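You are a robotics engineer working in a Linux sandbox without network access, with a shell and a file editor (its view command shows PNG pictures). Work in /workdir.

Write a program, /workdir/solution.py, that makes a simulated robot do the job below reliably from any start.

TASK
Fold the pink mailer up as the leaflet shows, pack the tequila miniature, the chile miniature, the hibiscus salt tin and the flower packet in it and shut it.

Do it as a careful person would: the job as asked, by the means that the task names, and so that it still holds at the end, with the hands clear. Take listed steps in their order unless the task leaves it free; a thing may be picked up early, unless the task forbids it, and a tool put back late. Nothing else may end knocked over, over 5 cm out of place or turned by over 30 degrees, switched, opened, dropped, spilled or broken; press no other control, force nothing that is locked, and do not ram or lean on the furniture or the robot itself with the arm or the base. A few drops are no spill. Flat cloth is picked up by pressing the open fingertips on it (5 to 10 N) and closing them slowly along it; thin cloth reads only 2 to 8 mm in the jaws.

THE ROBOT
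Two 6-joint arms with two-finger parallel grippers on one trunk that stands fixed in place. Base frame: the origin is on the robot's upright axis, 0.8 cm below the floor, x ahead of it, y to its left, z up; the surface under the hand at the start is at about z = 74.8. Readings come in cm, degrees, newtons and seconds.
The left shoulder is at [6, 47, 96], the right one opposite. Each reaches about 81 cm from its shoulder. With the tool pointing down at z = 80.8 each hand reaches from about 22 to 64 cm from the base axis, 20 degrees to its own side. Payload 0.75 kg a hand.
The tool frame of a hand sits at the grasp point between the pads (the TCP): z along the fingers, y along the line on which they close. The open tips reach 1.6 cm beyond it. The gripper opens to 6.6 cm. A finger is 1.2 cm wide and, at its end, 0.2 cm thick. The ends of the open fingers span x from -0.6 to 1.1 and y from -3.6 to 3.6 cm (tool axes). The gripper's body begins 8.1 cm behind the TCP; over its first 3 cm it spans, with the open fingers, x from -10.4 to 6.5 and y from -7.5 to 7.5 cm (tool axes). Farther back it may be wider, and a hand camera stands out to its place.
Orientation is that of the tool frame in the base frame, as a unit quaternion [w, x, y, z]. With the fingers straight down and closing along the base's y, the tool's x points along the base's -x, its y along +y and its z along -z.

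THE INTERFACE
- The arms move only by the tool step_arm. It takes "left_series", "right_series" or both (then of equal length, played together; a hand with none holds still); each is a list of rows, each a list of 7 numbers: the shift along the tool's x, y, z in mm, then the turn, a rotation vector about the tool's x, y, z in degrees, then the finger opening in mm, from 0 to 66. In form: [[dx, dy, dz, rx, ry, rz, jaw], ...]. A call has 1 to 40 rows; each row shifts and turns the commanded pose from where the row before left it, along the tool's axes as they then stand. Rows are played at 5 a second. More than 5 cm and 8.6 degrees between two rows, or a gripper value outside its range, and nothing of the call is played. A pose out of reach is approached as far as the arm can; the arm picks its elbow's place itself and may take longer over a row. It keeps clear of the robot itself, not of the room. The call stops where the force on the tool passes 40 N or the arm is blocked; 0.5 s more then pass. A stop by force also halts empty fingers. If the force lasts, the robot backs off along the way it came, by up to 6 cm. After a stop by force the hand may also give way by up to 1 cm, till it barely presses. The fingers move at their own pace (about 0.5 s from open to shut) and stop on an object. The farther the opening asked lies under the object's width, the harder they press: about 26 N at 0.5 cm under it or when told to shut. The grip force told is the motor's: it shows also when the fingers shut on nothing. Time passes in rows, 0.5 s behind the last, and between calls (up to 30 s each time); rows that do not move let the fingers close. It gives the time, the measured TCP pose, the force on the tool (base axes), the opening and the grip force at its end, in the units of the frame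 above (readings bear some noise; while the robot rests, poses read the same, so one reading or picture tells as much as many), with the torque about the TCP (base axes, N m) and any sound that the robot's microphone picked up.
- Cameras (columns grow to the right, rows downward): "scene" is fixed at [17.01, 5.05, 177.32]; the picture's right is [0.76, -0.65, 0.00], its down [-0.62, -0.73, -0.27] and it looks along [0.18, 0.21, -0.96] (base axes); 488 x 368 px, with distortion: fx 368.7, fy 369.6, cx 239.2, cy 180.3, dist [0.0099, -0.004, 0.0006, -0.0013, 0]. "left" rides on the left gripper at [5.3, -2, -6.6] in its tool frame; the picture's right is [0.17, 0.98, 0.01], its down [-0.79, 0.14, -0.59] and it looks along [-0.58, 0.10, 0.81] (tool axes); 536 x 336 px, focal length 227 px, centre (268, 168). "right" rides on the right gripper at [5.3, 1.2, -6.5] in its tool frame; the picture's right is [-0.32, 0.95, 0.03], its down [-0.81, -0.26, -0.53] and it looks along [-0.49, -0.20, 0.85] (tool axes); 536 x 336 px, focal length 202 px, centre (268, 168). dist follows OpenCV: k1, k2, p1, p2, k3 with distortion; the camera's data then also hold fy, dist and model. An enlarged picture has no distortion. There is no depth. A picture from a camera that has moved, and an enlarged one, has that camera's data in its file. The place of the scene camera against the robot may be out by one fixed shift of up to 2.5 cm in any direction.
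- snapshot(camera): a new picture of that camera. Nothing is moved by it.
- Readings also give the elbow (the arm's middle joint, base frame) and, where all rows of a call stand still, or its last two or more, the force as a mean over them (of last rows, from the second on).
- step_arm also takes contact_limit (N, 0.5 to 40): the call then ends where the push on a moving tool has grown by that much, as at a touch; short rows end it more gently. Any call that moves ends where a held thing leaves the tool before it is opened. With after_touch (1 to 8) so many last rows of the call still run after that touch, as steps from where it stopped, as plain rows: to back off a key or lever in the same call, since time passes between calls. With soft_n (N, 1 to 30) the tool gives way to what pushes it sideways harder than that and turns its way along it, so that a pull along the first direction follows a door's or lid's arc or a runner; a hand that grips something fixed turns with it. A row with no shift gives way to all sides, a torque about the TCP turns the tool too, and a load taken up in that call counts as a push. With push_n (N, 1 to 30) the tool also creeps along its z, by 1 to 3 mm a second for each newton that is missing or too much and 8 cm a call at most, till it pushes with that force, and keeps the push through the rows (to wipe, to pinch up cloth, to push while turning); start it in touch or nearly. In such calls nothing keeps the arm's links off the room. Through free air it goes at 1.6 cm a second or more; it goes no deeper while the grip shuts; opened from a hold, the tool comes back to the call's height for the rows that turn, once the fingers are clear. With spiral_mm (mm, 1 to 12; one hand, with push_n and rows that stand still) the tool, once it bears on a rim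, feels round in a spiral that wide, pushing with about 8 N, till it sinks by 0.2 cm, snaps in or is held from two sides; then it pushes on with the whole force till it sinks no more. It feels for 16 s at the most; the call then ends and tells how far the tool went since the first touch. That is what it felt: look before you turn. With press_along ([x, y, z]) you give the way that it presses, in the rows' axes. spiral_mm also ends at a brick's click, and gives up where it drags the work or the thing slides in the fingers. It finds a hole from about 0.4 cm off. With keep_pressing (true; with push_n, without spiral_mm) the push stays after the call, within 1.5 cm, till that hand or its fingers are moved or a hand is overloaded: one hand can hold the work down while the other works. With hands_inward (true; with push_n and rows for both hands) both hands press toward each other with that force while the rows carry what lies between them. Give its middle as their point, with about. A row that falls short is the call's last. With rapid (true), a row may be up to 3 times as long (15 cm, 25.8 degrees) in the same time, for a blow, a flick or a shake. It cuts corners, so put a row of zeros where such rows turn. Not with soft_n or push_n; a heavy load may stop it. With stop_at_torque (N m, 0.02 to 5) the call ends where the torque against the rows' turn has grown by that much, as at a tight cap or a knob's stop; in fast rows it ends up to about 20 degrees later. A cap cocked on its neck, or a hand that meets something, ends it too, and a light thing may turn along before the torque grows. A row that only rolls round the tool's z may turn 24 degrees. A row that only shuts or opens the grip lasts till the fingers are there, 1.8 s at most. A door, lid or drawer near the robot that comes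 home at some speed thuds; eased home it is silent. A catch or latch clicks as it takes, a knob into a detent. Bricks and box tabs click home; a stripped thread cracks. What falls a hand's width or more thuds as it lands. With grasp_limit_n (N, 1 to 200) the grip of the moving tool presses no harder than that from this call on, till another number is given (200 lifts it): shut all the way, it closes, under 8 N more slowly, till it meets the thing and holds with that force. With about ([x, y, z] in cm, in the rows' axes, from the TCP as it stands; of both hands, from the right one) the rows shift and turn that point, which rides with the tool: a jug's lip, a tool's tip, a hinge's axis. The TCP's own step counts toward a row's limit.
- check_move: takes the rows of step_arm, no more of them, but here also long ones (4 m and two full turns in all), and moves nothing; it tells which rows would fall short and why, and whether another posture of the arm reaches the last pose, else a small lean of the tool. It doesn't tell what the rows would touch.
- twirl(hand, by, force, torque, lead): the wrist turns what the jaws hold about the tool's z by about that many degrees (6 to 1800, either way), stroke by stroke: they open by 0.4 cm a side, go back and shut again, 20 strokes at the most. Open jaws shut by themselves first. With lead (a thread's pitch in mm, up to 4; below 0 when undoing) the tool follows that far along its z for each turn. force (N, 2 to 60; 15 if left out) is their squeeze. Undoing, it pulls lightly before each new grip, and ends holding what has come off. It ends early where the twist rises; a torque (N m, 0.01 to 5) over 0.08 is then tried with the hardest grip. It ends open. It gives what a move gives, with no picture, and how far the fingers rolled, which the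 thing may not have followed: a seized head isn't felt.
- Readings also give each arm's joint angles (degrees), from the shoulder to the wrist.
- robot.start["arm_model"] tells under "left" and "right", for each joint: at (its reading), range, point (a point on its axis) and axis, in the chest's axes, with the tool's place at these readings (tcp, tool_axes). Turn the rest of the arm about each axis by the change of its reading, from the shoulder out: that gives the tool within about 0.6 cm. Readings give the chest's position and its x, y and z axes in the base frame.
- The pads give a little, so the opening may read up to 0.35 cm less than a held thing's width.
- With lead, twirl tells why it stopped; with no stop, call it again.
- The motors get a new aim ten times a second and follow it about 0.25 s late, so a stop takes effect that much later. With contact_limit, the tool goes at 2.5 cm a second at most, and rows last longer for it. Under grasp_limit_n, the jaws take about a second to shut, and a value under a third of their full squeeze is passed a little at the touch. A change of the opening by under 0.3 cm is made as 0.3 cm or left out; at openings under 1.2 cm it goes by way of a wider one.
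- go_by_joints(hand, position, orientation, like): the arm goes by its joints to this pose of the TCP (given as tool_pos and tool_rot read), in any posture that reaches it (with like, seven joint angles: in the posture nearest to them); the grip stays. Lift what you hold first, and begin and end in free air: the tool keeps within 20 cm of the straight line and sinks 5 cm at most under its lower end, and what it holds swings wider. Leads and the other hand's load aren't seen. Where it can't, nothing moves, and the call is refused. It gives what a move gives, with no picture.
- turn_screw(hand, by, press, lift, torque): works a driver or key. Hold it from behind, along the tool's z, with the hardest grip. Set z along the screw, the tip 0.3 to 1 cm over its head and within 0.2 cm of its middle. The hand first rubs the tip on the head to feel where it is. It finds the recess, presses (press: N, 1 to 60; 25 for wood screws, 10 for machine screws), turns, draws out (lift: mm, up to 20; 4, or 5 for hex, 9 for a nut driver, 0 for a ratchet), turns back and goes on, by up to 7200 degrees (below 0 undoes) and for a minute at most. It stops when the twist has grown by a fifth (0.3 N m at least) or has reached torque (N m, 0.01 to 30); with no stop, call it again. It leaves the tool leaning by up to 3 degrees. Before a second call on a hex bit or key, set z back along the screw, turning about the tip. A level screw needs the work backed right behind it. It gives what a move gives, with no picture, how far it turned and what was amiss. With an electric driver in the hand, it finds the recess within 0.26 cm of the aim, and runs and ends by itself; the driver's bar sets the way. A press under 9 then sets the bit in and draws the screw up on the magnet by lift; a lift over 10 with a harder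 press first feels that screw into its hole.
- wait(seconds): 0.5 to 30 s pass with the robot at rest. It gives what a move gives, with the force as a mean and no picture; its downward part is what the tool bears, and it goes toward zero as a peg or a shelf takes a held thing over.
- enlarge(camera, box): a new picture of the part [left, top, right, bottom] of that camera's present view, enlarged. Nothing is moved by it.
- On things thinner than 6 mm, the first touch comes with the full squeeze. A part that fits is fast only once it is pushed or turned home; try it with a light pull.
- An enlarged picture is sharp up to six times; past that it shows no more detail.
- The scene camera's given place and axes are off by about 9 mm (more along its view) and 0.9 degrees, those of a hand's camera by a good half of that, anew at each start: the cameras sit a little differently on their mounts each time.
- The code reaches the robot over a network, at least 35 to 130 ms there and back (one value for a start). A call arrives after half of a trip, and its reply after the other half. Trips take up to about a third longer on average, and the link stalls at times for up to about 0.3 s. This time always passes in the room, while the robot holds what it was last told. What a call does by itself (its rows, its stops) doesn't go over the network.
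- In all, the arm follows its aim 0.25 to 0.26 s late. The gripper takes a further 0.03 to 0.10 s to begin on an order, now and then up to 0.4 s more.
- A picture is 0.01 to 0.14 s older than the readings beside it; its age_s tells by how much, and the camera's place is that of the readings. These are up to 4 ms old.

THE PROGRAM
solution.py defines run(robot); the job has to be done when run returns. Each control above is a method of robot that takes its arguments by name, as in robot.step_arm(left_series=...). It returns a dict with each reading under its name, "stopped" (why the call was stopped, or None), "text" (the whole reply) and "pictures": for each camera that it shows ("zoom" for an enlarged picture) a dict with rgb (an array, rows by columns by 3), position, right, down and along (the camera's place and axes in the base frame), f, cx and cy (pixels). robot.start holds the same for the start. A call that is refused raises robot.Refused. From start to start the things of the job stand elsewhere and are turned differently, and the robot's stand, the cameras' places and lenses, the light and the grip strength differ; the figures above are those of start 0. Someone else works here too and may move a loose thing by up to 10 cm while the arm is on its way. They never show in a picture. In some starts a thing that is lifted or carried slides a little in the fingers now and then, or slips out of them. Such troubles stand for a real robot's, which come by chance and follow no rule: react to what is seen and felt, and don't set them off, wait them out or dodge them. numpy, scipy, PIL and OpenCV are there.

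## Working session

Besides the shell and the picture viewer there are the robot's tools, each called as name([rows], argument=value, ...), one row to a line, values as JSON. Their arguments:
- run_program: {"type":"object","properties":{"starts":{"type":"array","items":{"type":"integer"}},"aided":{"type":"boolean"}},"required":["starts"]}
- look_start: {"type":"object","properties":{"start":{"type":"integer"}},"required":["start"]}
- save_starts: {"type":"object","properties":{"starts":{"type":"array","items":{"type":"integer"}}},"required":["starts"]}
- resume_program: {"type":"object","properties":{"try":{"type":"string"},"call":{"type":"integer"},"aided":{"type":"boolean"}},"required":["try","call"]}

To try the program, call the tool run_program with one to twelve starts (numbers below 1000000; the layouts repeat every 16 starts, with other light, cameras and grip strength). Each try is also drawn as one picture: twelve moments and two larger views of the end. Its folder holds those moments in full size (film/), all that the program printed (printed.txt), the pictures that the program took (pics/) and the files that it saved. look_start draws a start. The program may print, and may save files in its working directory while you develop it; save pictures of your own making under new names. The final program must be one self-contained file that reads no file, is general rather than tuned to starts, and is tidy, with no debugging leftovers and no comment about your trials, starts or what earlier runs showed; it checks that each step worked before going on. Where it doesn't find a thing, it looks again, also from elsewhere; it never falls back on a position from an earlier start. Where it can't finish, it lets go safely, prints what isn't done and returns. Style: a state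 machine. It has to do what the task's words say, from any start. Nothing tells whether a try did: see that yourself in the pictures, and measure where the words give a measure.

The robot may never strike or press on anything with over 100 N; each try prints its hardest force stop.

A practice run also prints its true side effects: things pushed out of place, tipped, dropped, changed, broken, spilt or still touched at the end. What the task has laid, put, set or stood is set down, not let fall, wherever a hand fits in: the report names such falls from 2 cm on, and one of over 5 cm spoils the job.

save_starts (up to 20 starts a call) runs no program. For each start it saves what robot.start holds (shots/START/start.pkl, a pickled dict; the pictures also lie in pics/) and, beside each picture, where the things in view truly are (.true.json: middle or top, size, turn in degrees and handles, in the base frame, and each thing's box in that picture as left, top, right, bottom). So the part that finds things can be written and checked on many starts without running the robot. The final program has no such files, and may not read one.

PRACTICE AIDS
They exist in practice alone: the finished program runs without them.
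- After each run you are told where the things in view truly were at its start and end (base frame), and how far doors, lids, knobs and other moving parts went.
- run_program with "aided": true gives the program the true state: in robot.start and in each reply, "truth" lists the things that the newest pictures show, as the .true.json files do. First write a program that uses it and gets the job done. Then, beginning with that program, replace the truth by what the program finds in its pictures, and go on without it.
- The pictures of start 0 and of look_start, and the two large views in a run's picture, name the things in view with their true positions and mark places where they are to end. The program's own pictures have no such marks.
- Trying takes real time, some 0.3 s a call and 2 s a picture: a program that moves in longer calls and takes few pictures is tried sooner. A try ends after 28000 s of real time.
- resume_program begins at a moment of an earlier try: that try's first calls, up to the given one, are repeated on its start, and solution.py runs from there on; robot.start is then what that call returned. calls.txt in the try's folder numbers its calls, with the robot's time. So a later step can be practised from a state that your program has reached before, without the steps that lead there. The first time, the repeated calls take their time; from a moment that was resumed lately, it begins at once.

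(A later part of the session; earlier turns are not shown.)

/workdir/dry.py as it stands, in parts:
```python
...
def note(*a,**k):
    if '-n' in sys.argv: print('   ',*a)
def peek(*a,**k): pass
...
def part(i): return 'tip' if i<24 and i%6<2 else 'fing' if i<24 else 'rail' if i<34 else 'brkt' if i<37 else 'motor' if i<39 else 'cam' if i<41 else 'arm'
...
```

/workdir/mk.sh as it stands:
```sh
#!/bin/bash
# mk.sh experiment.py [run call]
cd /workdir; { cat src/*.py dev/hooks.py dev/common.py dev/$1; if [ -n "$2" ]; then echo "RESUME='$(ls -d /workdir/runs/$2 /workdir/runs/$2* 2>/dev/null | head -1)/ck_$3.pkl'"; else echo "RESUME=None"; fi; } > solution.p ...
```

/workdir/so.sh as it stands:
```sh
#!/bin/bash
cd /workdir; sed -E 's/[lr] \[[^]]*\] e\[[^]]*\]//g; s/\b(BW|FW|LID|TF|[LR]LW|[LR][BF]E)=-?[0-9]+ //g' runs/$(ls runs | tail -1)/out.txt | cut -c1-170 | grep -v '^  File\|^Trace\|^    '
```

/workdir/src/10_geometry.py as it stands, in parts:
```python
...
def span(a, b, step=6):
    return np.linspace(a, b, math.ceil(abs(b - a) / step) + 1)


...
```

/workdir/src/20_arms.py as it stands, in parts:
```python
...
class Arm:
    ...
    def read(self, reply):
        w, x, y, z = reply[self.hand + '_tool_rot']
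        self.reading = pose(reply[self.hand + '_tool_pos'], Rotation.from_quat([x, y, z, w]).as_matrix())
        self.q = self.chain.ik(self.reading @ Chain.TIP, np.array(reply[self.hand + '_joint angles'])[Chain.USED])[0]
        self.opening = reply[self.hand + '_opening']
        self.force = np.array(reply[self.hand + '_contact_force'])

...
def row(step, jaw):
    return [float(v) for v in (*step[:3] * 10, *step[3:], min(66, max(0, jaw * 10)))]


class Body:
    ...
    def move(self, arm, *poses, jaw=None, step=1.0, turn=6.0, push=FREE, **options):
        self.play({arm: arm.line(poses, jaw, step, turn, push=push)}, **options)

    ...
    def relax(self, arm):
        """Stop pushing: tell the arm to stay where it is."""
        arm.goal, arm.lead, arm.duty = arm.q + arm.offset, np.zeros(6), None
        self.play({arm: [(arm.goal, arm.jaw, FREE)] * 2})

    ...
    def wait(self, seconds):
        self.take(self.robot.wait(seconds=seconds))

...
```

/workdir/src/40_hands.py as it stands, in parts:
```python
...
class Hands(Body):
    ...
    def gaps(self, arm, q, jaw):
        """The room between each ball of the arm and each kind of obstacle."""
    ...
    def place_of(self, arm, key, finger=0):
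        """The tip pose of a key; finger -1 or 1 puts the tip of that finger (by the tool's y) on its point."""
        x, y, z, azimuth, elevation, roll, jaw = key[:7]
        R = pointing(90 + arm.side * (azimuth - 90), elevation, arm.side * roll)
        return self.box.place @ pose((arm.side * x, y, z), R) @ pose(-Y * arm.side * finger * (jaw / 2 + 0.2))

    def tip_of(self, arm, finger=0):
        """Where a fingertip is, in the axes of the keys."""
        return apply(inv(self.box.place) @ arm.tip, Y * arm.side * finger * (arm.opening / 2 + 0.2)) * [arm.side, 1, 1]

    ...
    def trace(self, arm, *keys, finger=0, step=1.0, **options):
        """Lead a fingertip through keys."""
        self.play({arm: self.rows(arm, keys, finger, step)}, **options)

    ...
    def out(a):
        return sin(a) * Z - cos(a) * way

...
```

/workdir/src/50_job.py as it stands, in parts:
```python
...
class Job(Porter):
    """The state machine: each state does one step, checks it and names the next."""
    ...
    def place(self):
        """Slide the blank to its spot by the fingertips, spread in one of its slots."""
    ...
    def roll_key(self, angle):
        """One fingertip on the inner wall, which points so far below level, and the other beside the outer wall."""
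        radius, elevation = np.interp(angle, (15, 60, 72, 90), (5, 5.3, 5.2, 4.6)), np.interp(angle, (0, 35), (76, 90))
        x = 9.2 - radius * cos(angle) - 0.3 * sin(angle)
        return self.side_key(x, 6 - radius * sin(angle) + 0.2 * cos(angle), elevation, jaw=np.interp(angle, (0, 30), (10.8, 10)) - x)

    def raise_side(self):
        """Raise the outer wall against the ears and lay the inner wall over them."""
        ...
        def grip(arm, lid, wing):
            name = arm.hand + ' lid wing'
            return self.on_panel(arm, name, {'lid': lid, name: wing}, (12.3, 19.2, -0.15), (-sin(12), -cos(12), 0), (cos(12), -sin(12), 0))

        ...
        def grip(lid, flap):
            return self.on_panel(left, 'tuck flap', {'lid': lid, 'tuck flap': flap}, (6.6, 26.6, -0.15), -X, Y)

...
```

resume_program(try="084_start210", call=347, aided=true)

```text
start 210: the program ran to its end; ended at 624 s after 41 calls; force stops 0; side effects: kit box back is still touched; kit box left dust is still touched; kit box right inner is still touched; picture: runs/087_start210/film.png
truly, at the start (base frame, cm): pink mailer middle [33.3, 10.9, 75.0], turned -62.0 degrees; tequila miniature middle [39.2, 41.6, 75.7], turned 13.0 degrees; pink mailer inside top [33.7, 11.1, 75.1], turned -62.0 degrees; chile miniature middle [47.6, -13.5, 75.7], turned 60.0 degrees; hibiscus salt tin middle [55.8, 39.6, 75.8], turned -11.0 degrees; flower packet middle [30.3, -12.3, 75.8], turned -153.0 degrees; pink mailer right outer wall middle [39.5, -0.4, 75.0], turned to -0.0 degrees (shut 90.0, open 0.0); pink mailer right front ear middle [31.3, -3.9, 75.0], turned to -0.0 degrees (shut 90.0, open 0.0); pink mailer right wall top middle [41.1, -3.4, 75.0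], turned to 0.0 degrees (shut 90.0, open 0.0); pink mailer right inner wall middle [42.7, -6.3, 75.0], turned to 0.0 degrees (shut 90.0, open 0.0); pink mailer front wall middle [25.5, 6.7, 75.0], turned to 0.0 degrees (shut 90.0, open 0.0); pink mailer right back ear middle [46.8, 4.5, 75.0], turned to 0.0 degrees (shut 90.0, open 0.0); pink mailer back wall middle [41.2, 15.2, 75.0], turned to -0.0 degrees (shut 90.0, open 0.0); pink mailer right lid wing middle [54.2, 9.8, 75.0], turned to 0.0 degrees (shut 90.0, open 0.0); pink mailer lid middle [48.9, 19.4, 75.0], turned to -0.0 degrees (shut 90.0, open 0.0); pink mailer left outer wall middle [27.2, 22.3, 75.0], turned to -0.0 degrees (shut 90.0, open 0.0)
truly, at the end (base frame, cm): pink mailer middle [36.0, 8.9, 75.0], turned -87.0 degrees; tequila miniature middle [39.9, 45.9, 75.7], turned 74.0 degrees; pink mailer inside top [36.4, 8.9, 75.2], turned -87.0 degrees; chile miniature middle [48.6, -17.9, 75.7], turned 90.0 degrees; flower packet middle [23.5, -13.5, 75.8], turned 114.0 degrees; pink mailer right outer wall middle [36.5, -1.0, 78.1], turned to 89.6 degrees (shut 90.0, open 0.0); pink mailer right inner wall middle [36.4, 0.1, 78.5], turned to 112.9 degrees (shut 90.0, open 0.0); pink mailer right front ear middle [33.0, -0.8, 78.1], turned to 89.8 degrees (shut 90.0, open 0.0); pink mailer right wall top middle [36.5, -0.7, 81.3], turned to 56.1 degrees (shut 90.0, open 0.0); pink mailer right back ear middle [39.7, -0.5, 77.9], turned to 89.5 degrees (shut 90.0, open 0.0); pink mailer left back ear middle [41.4, 21.3, 77.9], turned to -5.1 degrees (shut 90.0, open 0.0); pink mailer left lid wing middle [42.0, 20.1, 86.9], turned to -1.5 degrees (shut 90.0, open 0.0); pink mailer back wall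 middle [41.8, 9.2, 78.1], turned to 91.1 degrees (shut 90.0, open 0.0); pink mailer left outer wall middle [35.3, 21.7, 75.0], turned to 0.1 degrees (shut 90.0, open 0.0); pink mailer lid middle [42.5, 9.2, 86.8], turned to -8.1 degrees (shut 90.0, open 0.0); pink mailer front wall middle [29.9, 8.5, 78.0], turned to 86.0 degrees (shut 90.0, open 0.0)
truly, parts that move: pink mailer right outer wall turns from 90 (shut) to 0 (open) degrees: -0 at the start, -0 to 90.4 on the way, 89.6 at the end; pink mailer right front ear turns from 90 (shut) to 0 (open) degrees: -0 at the start, -0 to 90 on the way, 89.8 at the end; pink mailer right wall top turns from 90 (shut) to 0 (open) degrees: 0 at the start, 0 to 64.4 on the way, 56.1 at the end; pink mailer right inner wall turns from 90 (shut) to 0 (open) degrees: 0 at the start, 0 to 120.7 on the way, 112.9 at the end; pink mailer front wall turns from 90 (shut) to 0 (open) degrees: 0 at the start, 0 to 86 on the way, 86 at the end; pink mailer right back ear turns from 90 (shut) to 0 (open) degrees: 0 at the start, 0 to 90.6 on the way, 89.5 at the end; pink mailer back wall turns from 90 (shut) to 0 (open) degrees: -0 at the start, -0 to 91.4 on the way, 91.1 at the end; pink mailer right lid wing turns from 90 (shut) to 0 (open) degrees: 0 at the start, 0 to 0 on the way, 0 at the end
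```

```bash
cd /workdir && ./so.sh
```

```text
   >> 348 stopped in row 13 (right hand): the held thing left the tool; the commanded pose is now the measured one
[351 598s] rolled:   | RIW=98 ROW=89 RWT=64 | [36.6, 9.1, 75.0] -87.0 0
   tip [ 8.93 -0.94  1.14] 2.7 [ 9.3 13.2 -2.4]
[356 602s] shut 7:   | RIW=116 ROW=90 RWT=63 | [36.3, 8.9, 75.0] -87.0 0
   tip [ 9.84 -1.25  1.04] 0.87 [ 8.3 11.3  0.5]
[359 604s] drag 7:   | RIW=116 ROW=90 RWT=63 | [36.3, 8.9, 75.0] -87.0 0
   tip [ 9.91 -1.2   0.38] 0.91 [ 2.1  1.1 10.2]
[363 606s] open:   | RIW=112 ROW=90 RWT=58 | [36.2, 8.9, 75.0] -87.0 0
   tip [ 9.81 -1.15  0.42] 2.62 [0.7 0.7 0. ]
   >> 364 stopped in row 5 (right hand): the held thing left the tool; the commanded pose is now the measured one
[369 611s] shut 12:   | RIW=120 ROW=90 RWT=59 | [36.2, 9.0, 75.0] -87.0 0
   tip [ 9.81 -1.32  0.94] 0.84 [ 7.9 11.7  0.5]
[372 613s] drag 12:   | RIW=119 ROW=90 RWT=60 | [36.2, 9.0, 75.0] -87.0 0
   tip [ 9.81 -1.29  0.9 ] 0.84 [-5.1 -7.9 19.7]
[376 615s] open:   | RIW=112 ROW=90 RWT=56 | [36.2, 9.0, 75.0] -87.0 0
   tip [ 9.67 -1.23  0.91] 2.66 [ 5.4  8.7 -0.6]
[381 619s] shut 16:   | RIW=120 ROW=90 RWT=59 | [36.0, 8.9, 75.0] -87.0 0
   tip [ 9.87 -1.34  1.08] 0.84 [ 5.6  7.5 -0.5]
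[384 621s] drag 16:   | RIW=119 ROW=90 RWT=60 | [36.0, 8.9, 75.0] -87.0 0
   tip [ 9.88 -1.31  1.01] 0.84 [-1.2 -4.1 23.6]
[388 624s] open:   | RIW=113 ROW=90 RWT=56 | [36.0, 8.9, 75.0] -87.0 0
   tip [ 9.85 -1.37  1.14] 2.66 [-5.  -5.5  1.1]
```

```bash
cd /workdir && cat > dev/x33.py <<'E'
FIRST=None
def experiment(j,name):
    arm,key=j.worker,j.side_key
    def show(tag):
        peek(j,tag,('scene',arm.hand),at=(9,0,6),half=8); note('   tip',j.tip_of(arm,1),arm.opening,arm.force)
    def corner(e,jaw,push=0,z=4.6): return (10.2,-1.5,z,180,e,-90,jaw,-push,0,0)
    j.trace(arm, *[j.roll_key(a) for a in span(0, 72)], finger=-1); show('rolled')
    for _ in range(2):
        j.trace(arm,corner(90,2.6,z=1.3),corner(65,2.1),finger=1); show('corner')
        j.trace(arm,corner(65,2.1,3),finger=1)
        T=arm.aim
        j.trace(arm,corner(65,1.5,5),finger=1); j.grip(arm,0); show('squeezed')
        for e in (72,79,86,92):
            j.move(arm,j.place_of(arm,corner(e,np.interp(e,(65,90),(1.5,.85))),1),step=.2,turn=2,push=j.box.place[:3,0]*arm.side*-5); show(f'e{e}')
        j.relax(arm); j.grip(arm, 1.6); show('open')
        j.trace(arm,corner(90,1.6),corner(90,2.4,z=1.6),finger=1); show('down')
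        j.trace(arm,j.roll_key(90),finger=-1); j.grip(arm,0); show('shut')
        if 'click' in j.heard[-3000:]: break
E
./mk.sh x33.py 084_start210 347
```

```text
(no output)
```

resume_program(try="084_start210", call=347, aided=true)

```text
start 210: the program ran to its end; ended at 637 s after 68 calls; force stops 0; side effects: kit box back is still touched; kit box left dust is still touched; kit box right side is still touched; kit box right inner is still touched; picture: runs/088_start210/film.png
truly, at the start (base frame, cm): pink mailer middle [33.3, 10.9, 75.0], turned -62.0 degrees; tequila miniature middle [39.2, 41.6, 75.7], turned 13.0 degrees; pink mailer inside top [33.7, 11.1, 75.1], turned -62.0 degrees; chile miniature middle [47.6, -13.5, 75.7], turned 60.0 degrees; hibiscus salt tin middle [55.8, 39.6, 75.8], turned -11.0 degrees; flower packet middle [30.3, -12.3, 75.8], turned -153.0 degrees; pink mailer right outer wall middle [39.5, -0.4, 75.0], turned to -0.0 degrees (shut 90.0, open 0.0); pink mailer right front ear middle [31.3, -3.9, 75.0], turned to -0.0 degrees (shut 90.0, open 0.0); pink mailer right wall top middle [41.1, -3.4, 75.0], turned to 0.0 degrees (shut 90.0, open 0.0); pink mailer right inner wall middle [42.7, -6.3, 75.0], turned to 0.0 degrees (shut 90.0, open 0.0); pink mailer front wall middle [25.5, 6.7, 75.0], turned to 0.0 degrees (shut 90.0, open 0.0); pink mailer right back ear middle [46.8, 4.5, 75.0], turned to 0.0 degrees (shut 90.0, open 0.0); pink mailer back wall middle [41.2, 15.2, 75.0], turned to -0.0 degrees (shut 90.0, open 0.0); pink mailer right lid wing middle [54.2, 9.8, 75.0], turned to 0.0 degrees (shut 90.0, open 0.0); pink mailer lid middle [48.9, 19.4, 75.0], turned to -0.0 degrees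 (shut 90.0, open 0.0); pink mailer left outer wall middle [27.2, 22.3, 75.0], turned to -0.0 degrees (shut 90.0, open 0.0)
truly, at the end (base frame, cm): pink mailer middle [35.9, 8.9, 75.0], turned -88.0 degrees; tequila miniature middle [39.9, 45.9, 75.7], turned 74.0 degrees; pink mailer inside top [36.3, 9.0, 75.2], turned -88.0 degrees; chile miniature middle [48.6, -17.9, 75.7], turned 90.0 degrees; flower packet middle [23.5, -13.5, 75.8], turned 114.0 degrees; pink mailer right outer wall middle [36.3, -0.9, 78.1], turned to 90.4 degrees (shut 90.0, open 0.0); pink mailer right inner wall middle [36.2, -0.2, 78.4], turned to 120.7 degrees (shut 90.0, open 0.0); pink mailer right wall top middle [36.3, -0.5, 81.3], turned to 58.8 degrees (shut 90.0, open 0.0); pink mailer right front ear middle [32.8, -0.7, 78.1], turned to 89.9 degrees (shut 90.0, open 0.0); pink mailer right back ear middle [39.5, -0.4, 77.9], turned to 89.9 degrees (shut 90.0, open 0.0); pink mailer left back ear middle [41.5, 21.3, 77.9], turned to -5.1 degrees (shut 90.0, open 0.0); pink mailer left lid wing middle [42.0, 20.2, 86.9], turned to -0.8 degrees (shut 90.0, open 0.0); pink mailer back wall middle [41.7, 9.2, 78.1], turned to 90.7 degrees (shut 90.0, open 0.0); pink mailer left outer wall middle [35.3, 21.8, 75.0], turned to 0.5 degrees (shut 90.0, open 0.0); pink mailer lid middle [42.4, 9.2, 86.8], turned to -7.7 degrees (shut 90.0, open 0.0); pink mailer front wall middle [29.8, 8.7, 78.0], turned to 86.1 degrees (shut 90.0, open 0.0)
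truly, parts that move: pink mailer right outer wall turns from 90 (shut) to 0 (open) degrees: -0 at the start, -0 to 90.5 on the way, 90.4 at the end; pink mailer right front ear turns from 90 (shut) to 0 (open) degrees: -0 at the start, -0 to 90.2 on the way, 89.9 at the end; pink mailer right wall top turns from 90 (shut) to 0 (open) degrees: 0 at the start, 0 to 64.4 on the way, 58.8 at the end; pink mailer right inner wall turns from 90 (shut) to 0 (open) degrees: 0 at the start, 0 to 125.4 on the way, 120.7 at the end; pink mailer front wall turns from 90 (shut) to 0 (open) degrees: 0 at the start, 0 to 86.1 on the way, 86.1 at the end; pink mailer right back ear turns from 90 (shut) to 0 (open) degrees: 0 at the start, 0 to 90.6 on the way, 89.9 at the end; pink mailer back wall turns from 90 (shut) to 0 (open) degrees: -0 at the start, -0 to 91.5 on the way, 90.7 at the end; pink mailer right lid wing turns from 90 (shut) to 0 (open) degrees: 0 at the start, 0 to 0 on the way, 0 at the end
```

```bash
cd /workdir && ./so.sh | paste - - | cut -c1-200
```

```text
   >> 348 stopped in row 13 (right hand): the held thing left the tool; the commanded pose is now the measured one	[351 598s] rolled:   | RIW=98 ROW=89 RWT=64 | [36.6, 9.1, 75.0] -87.0 0
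   tip [10.5  -0.92  1.14] 2.7 [ 9.4 13.2 -2.4]	[354 600s] corner:   | RIW=104 ROW=88 RWT=54 | [36.0, 8.9, 75.3] -88.0 2
   tip [10.63 -1.59  3.42] 2.05 [ 8.5  8.6 -8.5]	[359 603s] squeezed:   | RIW=112 ROW=89 RWT=54 | [35.9, 9.0, 75.2] -88.0 2
   tip [10.35 -1.88  3.53] 1.71 [ 8.5  5.9 -2.8]	[362 604s] e72:   | RIW=119 ROW=90 RWT=52 | [35.7, 9.0, 75.3] -88.0 2
   tip [10.39 -2.09  3.85] 1.37 [ -5.4 -11.3   0.2]	[365 606s] e79:   | RIW=122 ROW=90 RWT=54 | [35.8, 9.1, 75.3] -88.0 2
   tip [10.25 -1.99  3.99] 1.06 [ -6.9 -14.3   0.1]	[368 608s] e86:   | RIW=120 ROW=90 RWT=59 | [35.8, 9.2, 75.3] -88.0 2
   tip [10.16 -1.93  4.04] 0.84 [ -7.5 -17.2   0.1]	[371 609s] e92:   | RIW=119 ROW=90 RWT=60 | [35.9, 9.3, 75.3] -89.0 2
   tip [10.06 -1.86  4.14] 0.8 [ -8.5 -19.1  -2. ]	[375 612s] open:   | RIW=113 ROW=90 RWT=51 | [36.0, 9.0, 75.0] -88.0 0
   tip [10.4  -1.77  4.15] 1.48 [ 0.   0.7 -0.9]	[378 614s] down:   | RIW=109 ROW=90 RWT=54 | [36.1, 9.0, 75.0] -87.0 0
   tip [10.42 -1.04  2.05] 2.28 [ -7.3 -13.1   6.2]	   >> 379 stopped in row 1 (right hand): the held thing left the tool; the commanded pose is now the measured one
[383 618s] shut:   | RIW=120 ROW=90 RWT=59 | [36.0, 9.0, 75.0] -87.0 0	   tip [10.44 -1.17  1.35] 0.84 [3.9 6.3 0.7]
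[386 620s] corner:   | RIW=111 ROW=89 RWT=47 | [35.7, 8.8, 75.4] -88.0 2	   tip [10.65 -1.55  3.55] 2.01 [ 8.   7.5 -8.8]
[391 623s] squeezed:   | RIW=118 ROW=90 RWT=46 | [35.6, 8.9, 75.3] -89.0 2	   tip [10.42 -1.76  3.57] 1.71 [10.1  8.6 -2.1]
[394 625s] e72:   | RIW=125 ROW=90 RWT=45 | [35.5, 8.9, 75.3] -89.0 2	   tip [10.43 -1.9   3.88] 1.33 [ -6.9 -12.7   0.4]
[397 626s] e79:   | RIW=124 ROW=90 RWT=50 | [35.6, 9.0, 75.4] -89.0 2	   tip [10.3  -1.87  4.05] 1.1 [ -7.5 -14.4  -0.3]
[400 628s] e86:   | RIW=121 ROW=90 RWT=58 | [35.6, 9.1, 75.3] -89.0 2	   tip [10.26 -1.82  4.05] 0.84 [ -8.2 -15.6  -2.6]
[403 629s] e92:   | RIW=120 ROW=90 RWT=60 | [35.7, 9.1, 75.3] -89.0 2	   tip [10.24 -1.68  4.15] 0.8 [ -8.1 -19.1  -3. ]
[407 632s] open:   | RIW=114 ROW=89 RWT=50 | [35.7, 8.8, 75.0] -88.0 0	   tip [10.7  -1.69  4.18] 1.52 [-5.  -6.8 -0.1]
[410 634s] down:   | RIW=110 ROW=90 RWT=52 | [35.9, 9.0, 75.0] -87.0 0	   tip [10.48 -1.09  1.89] 2.36 [-4.4 -8.4  6.3]
   >> 411 stopped in row 1 (right hand): the held thing left the tool; the commanded pose is now the measured one	[415 637s] shut:   | RIW=121 ROW=90 RWT=59 | [35.9, 8.9, 75.0] -88.0 0
   tip [10.47 -1.15  1.5 ] 0.84 [ 3.7  5.8 -0.1]	
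```

```bash
cd /workdir && cat > dev/x33.py <<'E'
FIRST=None
_trace=Job.trace
def show(j,arm,tag):
    peek(j,tag,('scene',),at=(9,0,6),half=6); note('   tip',j.tip_of(arm),arm.opening,arm.force,round(j.gaps(arm,arm.goal,arm.jaw)['hand'].min(),1))
def trace(j,arm,*keys,**k):
    key=j.side_key
    if len(keys)>4 and keys[0][0]==14 and keys[0][2]==7.8:
        def flat(x,z,f=0,e=90): return (x,-1.5,z,180,e,-35,0,-f/4,0,-f)
        _trace(j,arm,key(14,7.8,60,-35),flat(10.5,7.5,0,80),step=.6); show(j,arm,'up')
        _trace(j,arm,flat(10.5,7.5,0,80),flat(9.1,7.1),flat(8.9,6.4,7),step=.6); show(j,arm,'7')
        for f in (13,19,25):
            _trace(j,arm,flat(8.9,6.1,f),flat(8.9,6.1,f)); show(j,arm,str(f)); j.wait(5); show(j,arm,'wait')
        j.wait(10); show(j,arm,'wait')
        _trace(j,arm,flat(8.9,6.1,12),flat(8.8,6.5,3),flat(8.2,7.0)); show(j,arm,'off')
        _trace(j,arm,flat(8.2,7.0),key(7,7,76,-85,6.6),finger=-1); show(j,arm,'open')
    elif keys[0][:3]==(8,-1.5,7.1) if isinstance(keys[0],tuple) else False: _trace(j,arm,*keys[1:],**k)
    else: _trace(j,arm,*keys,**k)
Job.trace=trace
def experiment(j,name):
    arm=j.worker; j.raise_side()
    j.trace(arm, *[j.roll_key(a) for a in span(0, 72)], finger=-1); show(j,arm,'rolled')
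    for a in (78,84,90): j.trace(arm, j.roll_key(a), finger=-1); show(j,arm,str(a))
    j.grip(arm,0); show(j,arm,'shut')
E
./mk.sh x33.py 084_start210 317
```

```text
(no output)
```

resume_program(try="084_start210", call=317, aided=true)

```text
start 210: the program ran to its end; ended at 636 s after 61 calls; force stops 0; side effects: kit box back is still touched; kit box left dust is still touched; kit box right side is still touched; kit box right inner is still touched; picture: runs/089_start210/film.png
truly, at the start (base frame, cm): pink mailer middle [33.3, 10.9, 75.0], turned -62.0 degrees; tequila miniature middle [39.2, 41.6, 75.7], turned 13.0 degrees; pink mailer inside top [33.7, 11.1, 75.1], turned -62.0 degrees; chile miniature middle [47.6, -13.5, 75.7], turned 60.0 degrees; hibiscus salt tin middle [55.8, 39.6, 75.8], turned -11.0 degrees; flower packet middle [30.3, -12.3, 75.8], turned -153.0 degrees; pink mailer right outer wall middle [39.5, -0.4, 75.0], turned to -0.0 degrees (shut 90.0, open 0.0); pink mailer right front ear middle [31.3, -3.9, 75.0], turned to -0.0 degrees (shut 90.0, open 0.0); pink mailer right wall top middle [41.1, -3.4, 75.0], turned to 0.0 degrees (shut 90.0, open 0.0); pink mailer right inner wall middle [42.7, -6.3, 75.0], turned to 0.0 degrees (shut 90.0, open 0.0); pink mailer front wall middle [25.5, 6.7, 75.0], turned to 0.0 degrees (shut 90.0, open 0.0); pink mailer right back ear middle [46.8, 4.5, 75.0], turned to 0.0 degrees (shut 90.0, open 0.0); pink mailer back wall middle [41.2, 15.2, 75.0], turned to -0.0 degrees (shut 90.0, open 0.0); pink mailer right lid wing middle [54.2, 9.8, 75.0], turned to 0.0 degrees (shut 90.0, open 0.0); pink mailer lid middle [48.9, 19.4, 75.0], turned to -0.0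 degrees (shut 90.0, open 0.0); pink mailer left outer wall middle [27.2, 22.3, 75.0], turned to -0.0 degrees (shut 90.0, open 0.0)
truly, at the end (base frame, cm): pink mailer middle [36.3, 8.9, 75.0], turned -87.0 degrees; tequila miniature middle [39.9, 45.9, 75.7], turned 74.0 degrees; pink mailer inside top [36.7, 8.9, 75.2], turned -87.0 degrees; chile miniature middle [48.6, -17.9, 75.7], turned 90.0 degrees; flower packet middle [23.5, -13.5, 75.8], turned 114.0 degrees; pink mailer right outer wall middle [36.9, -0.9, 78.1], turned to 90.0 degrees (shut 90.0, open 0.0); pink mailer right inner wall middle [36.8, -0.3, 78.3], turned to 111.3 degrees (shut 90.0, open 0.0); pink mailer right front ear middle [33.3, -0.8, 78.1], turned to 89.6 degrees (shut 90.0, open 0.0); pink mailer right wall top middle [36.8, -0.6, 81.2], turned to 68.8 degrees (shut 90.0, open 0.0); pink mailer right back ear middle [40.0, -0.4, 77.9], turned to 89.6 degrees (shut 90.0, open 0.0); pink mailer left back ear middle [41.7, 21.3, 77.9], turned to -5.0 degrees (shut 90.0, open 0.0); pink mailer left lid wing middle [42.2, 20.2, 86.9], turned to -1.2 degrees (shut 90.0, open 0.0); pink mailer back wall middle [42.1, 9.2, 78.1], turned to 91.2 degrees (shut 90.0, open 0.0); pink mailer left outer wall middle [35.6, 21.8, 75.0], turned to 0.1 degrees (shut 90.0, open 0.0); pink mailer lid middle [42.8, 9.3, 86.8], turned to -8.0 degrees (shut 90.0, open 0.0); pink mailer front wall middle [30.2, 8.6, 78.0], turned to 85.9 degrees (shut 90.0, open 0.0)
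truly, parts that move: pink mailer right outer wall turns from 90 (shut) to 0 (open) degrees: -0 at the start, -0 to 90.5 on the way, 90 at the end; pink mailer right front ear turns from 90 (shut) to 0 (open) degrees: -0 at the start, -0 to 90.9 on the way, 89.6 at the end; pink mailer right wall top turns from 90 (shut) to 0 (open) degrees: 0 at the start, -1 to 72.2 on the way, 68.8 at the end; pink mailer right inner wall turns from 90 (shut) to 0 (open) degrees: 0 at the start, 0 to 111.3 on the way, 111.3 at the end; pink mailer front wall turns from 90 (shut) to 0 (open) degrees: 0 at the start, 0 to 86 on the way, 85.9 at the end; pink mailer right back ear turns from 90 (shut) to 0 (open) degrees: 0 at the start, 0 to 90.6 on the way, 89.6 at the end; pink mailer back wall turns from 90 (shut) to 0 (open) degrees: -0 at the start, -0 to 91.6 on the way, 91.2 at the end; pink mailer right lid wing turns from 90 (shut) to 0 (open) degrees: 0 at the start, 0 to 0 on the way, 0 at the end
```

```bash
cd /workdir && ./so.sh | tail -n +7 | sed -E 's/\| \[3[^|]*$//' | tr '\n' ' ' | sed 's/\[[0-9]* [0-9]*s\]/\n&/g'; python3 sheet.py last 6:17 4 400
```

```text
[343 586s] up:   | RIW=26 ROW=86 RWT=4     tip [10.66 -1.34  7.5 ] 0.0 [ -6.7 -10.9   0.5] 16.7 
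[345 588s] 7:   | RIW=38 ROW=90 RWT=48     tip [ 9.32 -0.33  6.68] 0.0 [ -4.  -13.1   9.2] 13.1 
[347 589s] 13:   | RIW=29 ROW=90 RWT=65     tip [ 9.2  -0.34  6.44] 0.0 [ 1.1 -7.3 14.6] 13.1 
[349 595s] wait:   | RIW=29 ROW=90 RWT=67     tip [ 9.2  -0.34  6.41] 0.0 [ 0.5 -7.5 15.2] 13.1 
[351 596s] 19:   | RIW=28 ROW=90 RWT=68     tip [ 9.2  -0.34  6.4 ] 0.0 [ 6.1  1.3 21.3] 13.1 
[353 602s] wait:   | RIW=27 ROW=90 RWT=69     tip [ 9.2  -0.34  6.39] 0.0 [ 8.   0.7 19.8] 13.1 
[355 603s] 25:   | RIW=27 ROW=90 RWT=70     tip [ 9.19 -0.33  6.38] 0.0 [ 7.4 -1.2 24.3] 13.1 
[357 608s] wait:   | RIW=26 ROW=90 RWT=71     tip [ 9.2  -0.33  6.37] 0.0 [ 7.3 -1.  23.6] 13.1 
[359 619s] wait:   | RIW=25 ROW=90 RWT=72     tip [ 9.2  -0.34  6.37] 0.0 [ 6.7 -2.3 23.4] 13.1 
[361 620s] off:   | RIW=25 ROW=89 RWT=52     tip [ 8.41 -1.06  7.04] 0.0 [ -8.4 -15.3   1. ] 12.4 
[363 623s] open:   | RIW=30 ROW=85 RWT=59     tip [10.22 -1.49  6.18] 6.61 [ 8.3  9.8 -1.8] 14.7   iron [ 6.84 -1.16  7.04] [ 8.3  9.8 -1.8] [367] raise_side: ROW=91 RWT=73 RIW=19 | [ 0.1 -0.2  0.1] 0.56 | err -0.10 +0.20 +0.3 RWT+12 RIW-13    >> 368 stopped in row 13 (right hand): the held thing left the tool; the commanded pose is now the measured one 
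[370 631s] rolled:   | RIW=90 ROW=89 RWT=72     tip [ 8.84 -0.95  1.1 ] 2.81 [ 8.4 13.   0.5] 11.2 
[372 632s] 78:   | RIW=96 ROW=89 RWT=71     tip [ 9.17 -1.09  0.96] 2.17 [4.3 7.6 1.1] 11.4 
[374 634s] 84:   | RIW=104 ROW=90 RWT=69     tip [ 9.43 -1.15  0.96] 1.6 [ 7.3 10.9 -3.2] 11.7 
[376 635s] 90:   | RIW=111 ROW=90 RWT=69     tip [ 9.83 -1.24  1.  ] 0.91 [ 9.  11.3 -2.7] 12.0 
[378 636s] shut:   | RIW=111 ROW=90 RWT=69     tip [ 9.84 -1.24  1.01] 0.84 [4.2 6.6 0.2] 12.0 /workdir/runs/089_start210 25
```

View /workdir/v/a.png

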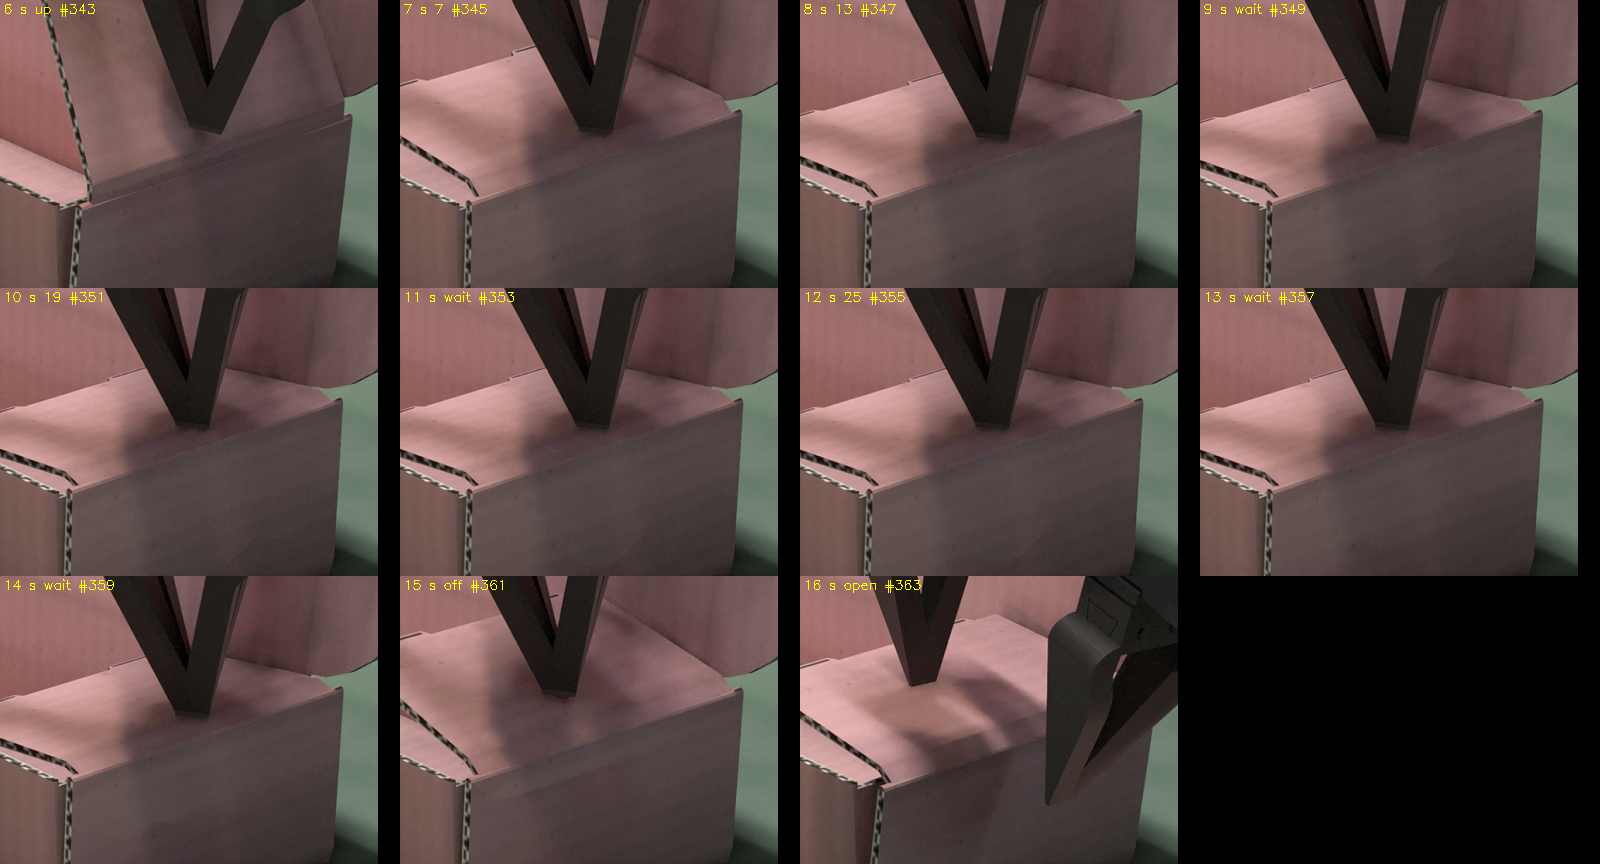

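```bash
cd /workdir && cat > dev/tops.py <<'E'
import pickle,glob,sys,re
for b in sys.argv[1:]:
  for d in sorted(glob.glob(f'/workdir/runs/{b}_*')):
    L=pickle.load(open(d+'/log.pkl','rb')); out=open(d+'/out.txt').read(); seen=set()
    for e in L:
        if e['tag'].startswith('raise_side') and 'true' in e and e['look'] not in seen:
            seen.add(e['look']); A=e['true'][1]
            for h in('right','left'):
                if e['moved'].get(h+' outer wall')==90:
                    n=int(e['tag'].split('#')[1]); part=out[out.index(f'[{n+2}] raise_side'):]; part=re.split(r'=== (?!roll)|TROUBLE',part)[0]
                    print(d[-12:],h[0],*[f"{k}={A[v]:5.1f}" for k,v in dict(FW='front wall',BW='back wall',LID='lid',FE=h+' front ear',BE=h+' back ear',OW=h+' outer wall',WT=h+' wall top',IW=h+' inner wall').items()],'clicks',part.count('click')-part.count('clicks'),'tries',part.count('  wall'),re.findall(r'  wall (\S+)',part)[:1])
E
python3 dev/tops.py 076 078 084 | cut -c1-150
```

```text
s/076_start0 r FW= 86.2 BW= 90.5 LID= -7.2 FE= 90.4 BE= 90.3 OW= 90.4 WT= 68.5 IW= 20.3 clicks 2 tries 1 ['0.84']
s/076_start0 l FW= 89.7 BW= 90.9 LID= -7.2 FE= 90.0 BE= 90.0 OW= 90.4 WT= 73.1 IW= 15.4 clicks 2 tries 1 ['0.84']
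s/076_start1 r FW= 84.8 BW= 90.6 LID= -2.9 FE= 92.4 BE= 90.6 OW= 90.4 WT= 56.9 IW= 34.9 clicks 2 tries 2 ['0.84']
s/076_start1 l FW= 89.6 BW= 90.5 LID= -2.9 FE= 90.0 BE= 90.0 OW= 90.4 WT= 53.2 IW= 38.5 clicks 2 tries 1 ['0.84']
/076_start10 r FW= 84.4 BW= 90.2 LID= -0.6 FE= 90.0 BE= 90.0 OW= 90.4 WT= 61.4 IW= 31.7 clicks 2 tries 5 ['0.81']
/076_start10 l FW= 89.5 BW= 90.5 LID= -0.6 FE= 90.0 BE= 90.0 OW= 90.4 WT= 73.8 IW= 14.1 clicks 2 tries 2 ['0.84']
/076_start13 r FW= 85.8 BW= 89.5 LID= -6.2 FE= 93.1 BE= 95.3 OW= 90.6 WT= 65.7 IW= 32.7 clicks 2 tries 1 ['0.82']
/076_start13 l FW= 89.2 BW= 89.7 LID= -6.2 FE= 90.0 BE= 90.0 OW= 90.4 WT= 75.4 IW= 13.0 clicks 2 tries 1 ['0.86']
/076_start14 r FW= 85.9 BW= 90.7 LID= -7.2 FE= 91.4 BE= 90.0 OW= 90.4 WT= 63.2 IW= 27.5 clicks 2 tries 2 ['0.84']
/076_start14 l FW= 89.7 BW= 90.5 LID= -7.2 FE= 90.0 BE= 90.0 OW= 90.4 WT= 54.9 IW= 33.8 clicks 2 tries 2 ['0.84']
s/076_start2 r FW= 86.0 BW= 91.1 LID= -7.6 FE= 90.1 BE= 90.2 OW= 90.4 WT= 49.7 IW= 39.9 clicks 2 tries 1 ['0.84']
s/076_start2 l FW= 89.4 BW= 91.0 LID= -7.6 FE= 90.7 BE= 90.0 OW= 90.4 WT= 41.4 IW= 51.5 clicks 2 tries 1 ['0.81']
s/076_start3 r FW= 85.5 BW= 89.8 LID= -5.7 FE= 90.9 BE= 90.0 OW= 90.4 WT= 78.3 IW=  9.9 clicks 0 tries 5 ['2.26']
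s/076_start3 r FW= 85.3 BW= 90.1 LID= -5.6 FE=131.2 BE= 88.9 OW= 79.7 WT= 86.1 IW= 21.0 clicks 0 tries 2 ['0.0']
s/076_start3 r FW= 85.4 BW= 89.7 LID= -5.2 FE= 90.9 BE= 88.9 OW= 80.7 WT= 58.9 IW= 37.5 clicks 2 tries 1 ['0.84']
s/076_start3 l FW= 89.7 BW= 89.6 LID= -5.2 FE= 90.0 BE= 90.0 OW= 90.4 WT= 77.6 IW= 10.0 clicks 2 tries 3 ['2.01']
s/076_start5 r FW= 86.0 BW= 91.2 LID= -8.2 FE= 90.8 BE= 90.0 OW= 90.4 WT= 48.9 IW= 41.2 clicks 2 tries 1 ['0.83']
s/076_start5 l FW= 89.3 BW= 91.0 LID= -8.2 FE= 94.0 BE= 90.9 OW= 90.4 WT= 53.0 IW= 43.5 clicks 2 tries 1 ['0.83']
s/076_start7 r FW= 85.6 BW= 90.2 LID= -2.2 FE= 90.7 BE= 90.0 OW= 90.4 WT= 54.0 IW= 38.4 clicks 2 tries 2 ['0.83']
s/076_start7 l FW= 89.1 BW= 90.9 LID= -2.2 FE= 90.1 BE= 90.0 OW= 90.4 WT= 74.5 IW= 14.6 clicks 2 tries 2 ['1.73']
s/076_start8 r FW= 86.6 BW= 90.6 LID= -7.5 FE= 91.5 BE= 91.0 OW= 90.4 WT= 44.3 IW= 47.9 clicks 2 tries 1 ['0.84']
s/076_start8 l FW= 89.6 BW= 90.4 LID= -7.5 FE= 90.0 BE= 90.0 OW= 90.4 WT= 75.8 IW= 12.8 clicks 2 tries 2 ['1.88']
/078_start32 r FW= 86.0 BW= 90.5 LID= -6.2 FE= 90.2 BE= 90.0 OW= 90.4 WT= 73.5 IW= 19.6 clicks 2 tries 1 ['0.83']
/078_start32 l FW= 89.4 BW= 90.5 LID= -6.2 FE= 90.0 BE= 90.0 OW= 90.4 WT= 46.9 IW= 45.0 clicks 2 tries 1 ['0.83']
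/078_start33 r FW= 84.2 BW= 90.5 LID=  1.3 FE= 91.8 BE= 92.7 OW= 90.5 WT= 52.2 IW= 40.7 clicks 0 tries 0 []
/078_start33 r FW= 83.7 BW= 90.6 LID=  1.0 FE= 91.8 BE= 90.0 OW= 90.4 WT= 55.6 IW= 37.6 clicks 0 tries 0 []
/078_start33 r FW= 83.7 BW= 90.6 LID=  1.0 FE= 91.8 BE= 90.0 OW= 90.4 WT= 57.2 IW= 36.5 clicks 0 tries 0 []
/078_start33 r FW= 83.7 BW= 90.6 LID=  1.0 FE= 91.8 BE= 90.0 OW= 90.4 WT= 58.5 IW= 36.1 clicks 0 tries 0 []
/078_start34 r FW= 87.0 BW= 91.4 LID= -7.4 FE= 91.4 BE= 90.8 OW= 90.4 WT= 51.7 IW= 39.8 clicks 0 tries 8 ['0.82']
/078_start36 r FW= 85.6 BW= 89.4 LID= -7.0 FE= 91.9 BE= 90.0 OW= 90.4 WT= 73.8 IW= 13.8 clicks 0 tries 0 []
/078_start36 r FW= 85.2 BW= 89.6 LID= -7.1 FE= 91.9 BE= 90.0 OW= 90.4 WT= 77.3 IW= 12.1 clicks 2 tries 1 ['2.27']
/078_start36 l FW= 89.8 BW= 90.0 LID= -7.1 FE= 90.0 BE= 90.0 OW= 90.4 WT= 51.2 IW= 39.7 clicks 2 tries 1 ['0.85']
/078_start38 r FW= 87.2 BW= 91.2 LID= -7.9 FE= 90.9 BE= 90.1 OW= 90.4 WT= 50.1 IW= 42.0 clicks 2 tries 1 ['0.81']
/078_start38 l FW= 89.7 BW= 91.1 LID= -7.9 FE= 90.0 BE= 90.0 OW= 90.4 WT= 63.9 IW= 25.2 clicks 2 tries 1 ['0.81']
/078_start39 r FW= 84.9 BW= 89.4 LID= -5.8 FE= 90.6 BE= 90.0 OW= 90.4 WT= 53.2 IW= 37.5 clicks 2 tries 1 ['0.82']
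/078_start39 l FW= 89.5 BW= 89.9 LID= -5.8 FE= 90.0 BE= 90.0 OW= 90.4 WT= 61.5 IW= 30.5 clicks 2 tries 1 ['0.85']
/078_start41 r FW= 86.6 BW= 90.6 LID= -6.6 FE= 90.6 BE= 90.2 OW= 90.4 WT= 55.2 IW= 35.5 clicks 2 tries 1 ['1.93']
/078_start41 l FW= 89.0 BW= 90.6 LID= -6.6 FE= 90.1 BE= 90.0 OW= 90.4 WT= 51.8 IW= 39.6 clicks 2 tries 1 ['0.84']
/078_start43 r FW= 87.1 BW= 91.6 LID= -7.8 FE= 90.6 BE= 90.8 OW= 90.4 WT= 52.7 IW= 39.8 clicks 0 tries 8 ['0.83']
/078_start44 r FW= 86.3 BW= 90.3 LID= -4.7 FE= 90.8 BE= 90.2 OW= 90.4 WT= 55.4 IW= 35.8 clicks 2 tries 2 ['0.84']
/078_start44 l FW= 89.4 BW= 90.4 LID= -4.7 FE= 90.1 BE= 90.0 OW= 90.4 WT= 49.7 IW= 45.6 clicks 2 tries 2 ['0.84']
/078_start45 r FW= 85.4 BW= 89.8 LID= -6.1 FE= 90.7 BE= 90.2 OW= 90.4 WT= 74.3 IW= 13.7 clicks 2 tries 2 ['0.83']
/078_start45 l FW= 89.1 BW= 89.9 LID= -6.1 FE= 90.0 BE= 90.0 OW= 90.4 WT= 75.0 IW= 14.2 clicks 2 tries 1 ['0.83']
/078_start46 r FW= 85.7 BW= 90.6 LID= -5.4 FE= 90.9 BE= 91.1 OW= 90.4 WT= 62.5 IW= 29.6 clicks 2 tries 1 ['0.8']
/078_start46 l FW= 89.4 BW= 90.6 LID= -5.4 FE= 90.0 BE= 85.0 OW= 90.4 WT= 76.0 IW= 10.2 clicks 2 tries 1 ['0.84']
/078_start47 r FW= 85.0 BW= 89.8 LID= -6.2 FE= 91.1 BE= 90.0 OW= 90.4 WT= 73.3 IW= 16.0 clicks 2 tries 1 ['0.82']
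/078_start47 l FW= 89.6 BW= 90.0 LID= -6.2 FE= 90.3 BE= 90.7 OW= 90.4 WT= 47.7 IW= 45.5 clicks 2 tries 2 ['0.84']
084_start200 r FW= 87.3 BW= 91.0 LID= -7.8 FE= 89.7 BE= 89.5 OW= 89.5 WT= 71.2 IW= 21.3 clicks 2 tries 1 ['1.99']
084_start201 r FW= 86.2 BW= 90.0 LID= -5.8 FE= 89.3 BE= 89.4 OW= 87.7 WT= 68.3 IW= 26.4 clicks 2 tries 1 ['0.84']
084_start202 r FW= 84.8 BW= 90.4 LID= -2.3 FE= 90.5 BE= 90.0 OW= 90.4 WT= 78.9 IW= 10.2 clicks 2 tries 1 ['2.05']
084_start203 r FW= 86.2 BW= 90.6 LID= -7.5 FE= 89.3 BE= 89.4 OW= 87.7 WT= 71.6 IW= 23.8 clicks 2 tries 1 ['0.82']
084_start204 r FW= 84.9 BW= 90.7 LID= -1.8 FE= 90.2 BE= 89.8 OW= 90.2 WT= 69.4 IW= 22.6 clicks 2 tries 1 ['0.81']
084_start205 r FW= 85.8 BW= 89.8 LID= -3.6 FE= 90.0 BE= 89.5 OW= 89.8 WT= 70.7 IW= 24.2 clicks 2 tries 1 ['0.82']
084_start206 r FW= 84.4 BW= 89.7 LID= -5.2 FE= 90.1 BE= 90.0 OW= 90.4 WT= 82.6 IW=  6.9 clicks 2 tries 1 ['1.81']
084_start207 r FW= 85.4 BW= 90.3 LID= -7.0 FE= 91.3 BE= 89.8 OW= 90.3 WT= 71.5 IW= 19.1 clicks 2 tries 2 ['0.83']
084_start208 r FW= 86.3 BW= 90.2 LID= -8.0 FE= 91.2 BE= 89.8 OW= 90.3 WT= 78.1 IW= 13.5 clicks 2 tries 1 ['1.79']
084_start209 r FW= 87.0 BW= 90.3 LID= -4.6 FE= 90.0 BE= 89.5 OW= 89.7 WT= 72.0 IW= 22.5 clicks 2 tries 1 ['2.02']
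084_start210 r FW= 86.4 BW= 91.4 LID= -7.6 FE= 90.0 BE= 90.6 OW= 90.4 WT= 55.1 IW= 37.5 clicks 0 tries 8 ['0.84']
084_start211 r FW= 84.4 BW= 90.8 LID=  0.5 FE= 90.0 BE= 89.7 OW= 90.1 WT= 67.9 IW= 24.1 clicks 2 tries 1 ['0.83']
```

```bash
cd /workdir && cat > dev/bw.py <<'E'
import pickle,glob,sys,re
name=sys.argv[1]
for b in sys.argv[2:]:
  for d in sorted(glob.glob(f'/workdir/runs/{b}*')):
    L=pickle.load(open(d+'/log.pkl','rb')); seen=set(); row=[]
    for e in L:
        if 'true' in e and e['look'] not in seen and e['true'][1][name]>60 and len(row)<19:
            seen.add(e['look']); row.append(f"{e['tag'][:2]}{e['tag'].split()[0][-1]} {e['true'][1][name]:.1f}")
    print(d[-8:],*row)
E
python3 dev/bw.py 'back wall' 078_start34 078_start43 078_start38 076_start2 076_start5 084 | cut -c1-220
```

```text
_start34 bal 83.9 bal 83.2 tun 83.2 tun 82.5 hal 78.7 hal 77.6 tun 77.6 frr 77.0 for 76.9 frr 76.9 sty 90.9 for 91.1 rae 91.3 rae 91.4 rae 91.4 roe 90.8 roe 91.0 rer 91.0 rer 91.0
_start43 bal 83.9 bal 83.2 tun 83.2 tun 82.9 hal 77.8 hal 74.7 tun 74.7 frr 74.4 for 74.4 frr 74.4 sty 91.3 for 91.6 rae 91.4 rae 91.6 rae 91.6 roe 90.6 roe 90.7 rer 90.9 rer 90.8
_start38 bal 83.8 bal 83.8 tun 83.8 tun 83.2 hal 82.7 hal 82.2 tun 80.5 frr 79.2 for 79.1 frr 79.1 sty 90.9 for 91.1 rae 90.9 rae 91.1 rae 91.2 roe 91.1 roe 91.1 sty 91.1 for 91.1
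6_start2 bal 83.8 bal 85.6 tun 83.8 tun 82.8 hal 78.3 hal 78.0 tun 78.0 frr 77.3 for 77.2 frr 77.2 sty 90.5 for 90.7 rae 90.8 rae 90.9 rae 90.9 rae 91.1 roe 91.2 roe 91.1 sty 91.0
6_start5 bal 84.2 bal 85.7 tun 84.2 tun 83.3 hal 82.7 hal 82.5 tun 81.2 frr 79.9 for 79.7 frr 79.7 sty 90.7 for 90.8 rae 91.1 rae 91.2 rae 91.1 rae 91.2 roe 91.2 roe 91.2 sty 91.2
start200 bal 84.4 bal 83.2 tun 83.2 tun 83.0 hal 78.3 hal 77.1 tun 77.1 frr 76.7 for 76.6 frr 76.6 sty 90.8 for 91.3 rae 90.8 rae 91.1 rae 91.0
start201 bal 83.1 bal 83.6 tun 83.1 tun 82.0 hal 76.8 hal 73.7 tun 73.7 frr 73.4 for 73.3 frr 73.3 sty 90.0 for 90.1 rae 89.7 rae 90.0 rae 90.0
start202 bal 82.6 bal 83.1 tun 82.7 tun 81.4 hal 76.7 hal 75.2 tun 75.2 frr 74.6 for 74.6 frr 74.6 sty 90.8 for 90.9 rae 90.3 rae 90.3 rae 90.4
start203 bal 83.6 bal 82.4 tun 82.4 tun 82.2 hal 78.2 hal 78.1 tun 78.1 frr 77.4 for 77.4 frr 77.4 sty 90.5 for 90.5 rae 90.3 rae 90.5 rae 90.6
start204 bal 82.8 bal 83.5 tun 82.9 tun 81.1 hal 80.8 hal 80.1 tun 79.2 frr 78.0 for 77.9 frr 77.9 sty 90.5 for 90.7 rae 90.5 rae 90.1 rae 90.7
start205 bal 82.9 bal 83.2 tun 82.9 tun 81.8 hal 77.3 hal 77.1 tun 77.1 frr 76.5 for 76.5 frr 76.5 sty 90.1 for 90.2 rae 90.0 rae 88.8 rae 89.8
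start206 bal 83.0 bal 86.1 tun 83.1 tun 81.8 hal 80.1 hal 80.0 tun 79.4 frr 78.2 for 78.2 frr 78.2 sty 89.4 for 89.6 rae 89.2 rae 89.5 rae 89.7
start207 bal 83.0 bal 83.0 tun 83.0 tun 81.5 hal 77.3 hal 77.1 tun 76.9 frr 76.3 for 76.3 frr 76.3 sty 90.6 for 90.8 rae 90.1 rae 90.3 rae 90.3
start208 bal 84.1 bal 83.5 tun 83.5 tun 82.3 hal 81.6 hal 81.2 tun 80.6 frr 79.6 for 79.3 frr 79.3 sty 90.4 for 90.7 rae 90.0 rae 90.2 rae 90.2
start209 bal 83.3 bal 82.5 tun 82.5 tun 81.9 hal 79.8 hal 79.4 tun 78.7 frr 77.7 for 77.5 frr 77.5 sty 90.3 for 90.5 rae 90.1 rae 90.2 rae 90.3
start210 bal 83.3 bal 85.1 tun 83.3 tun 82.3 hal 81.9 hal 81.5 tun 80.3 frr 78.5 for 78.4 frr 78.4 sty 91.3 for 91.4 rae 91.1 rae 91.4 rae 91.4
start211 bal 83.4 bal 84.2 tun 83.4 tun 81.8 hal 81.1 hal 80.7 tun 79.8 frr 74.3 for 74.3 frr 74.3 sty 90.8 for 90.9 rae 90.8 rae 90.2 rae 90.8
```

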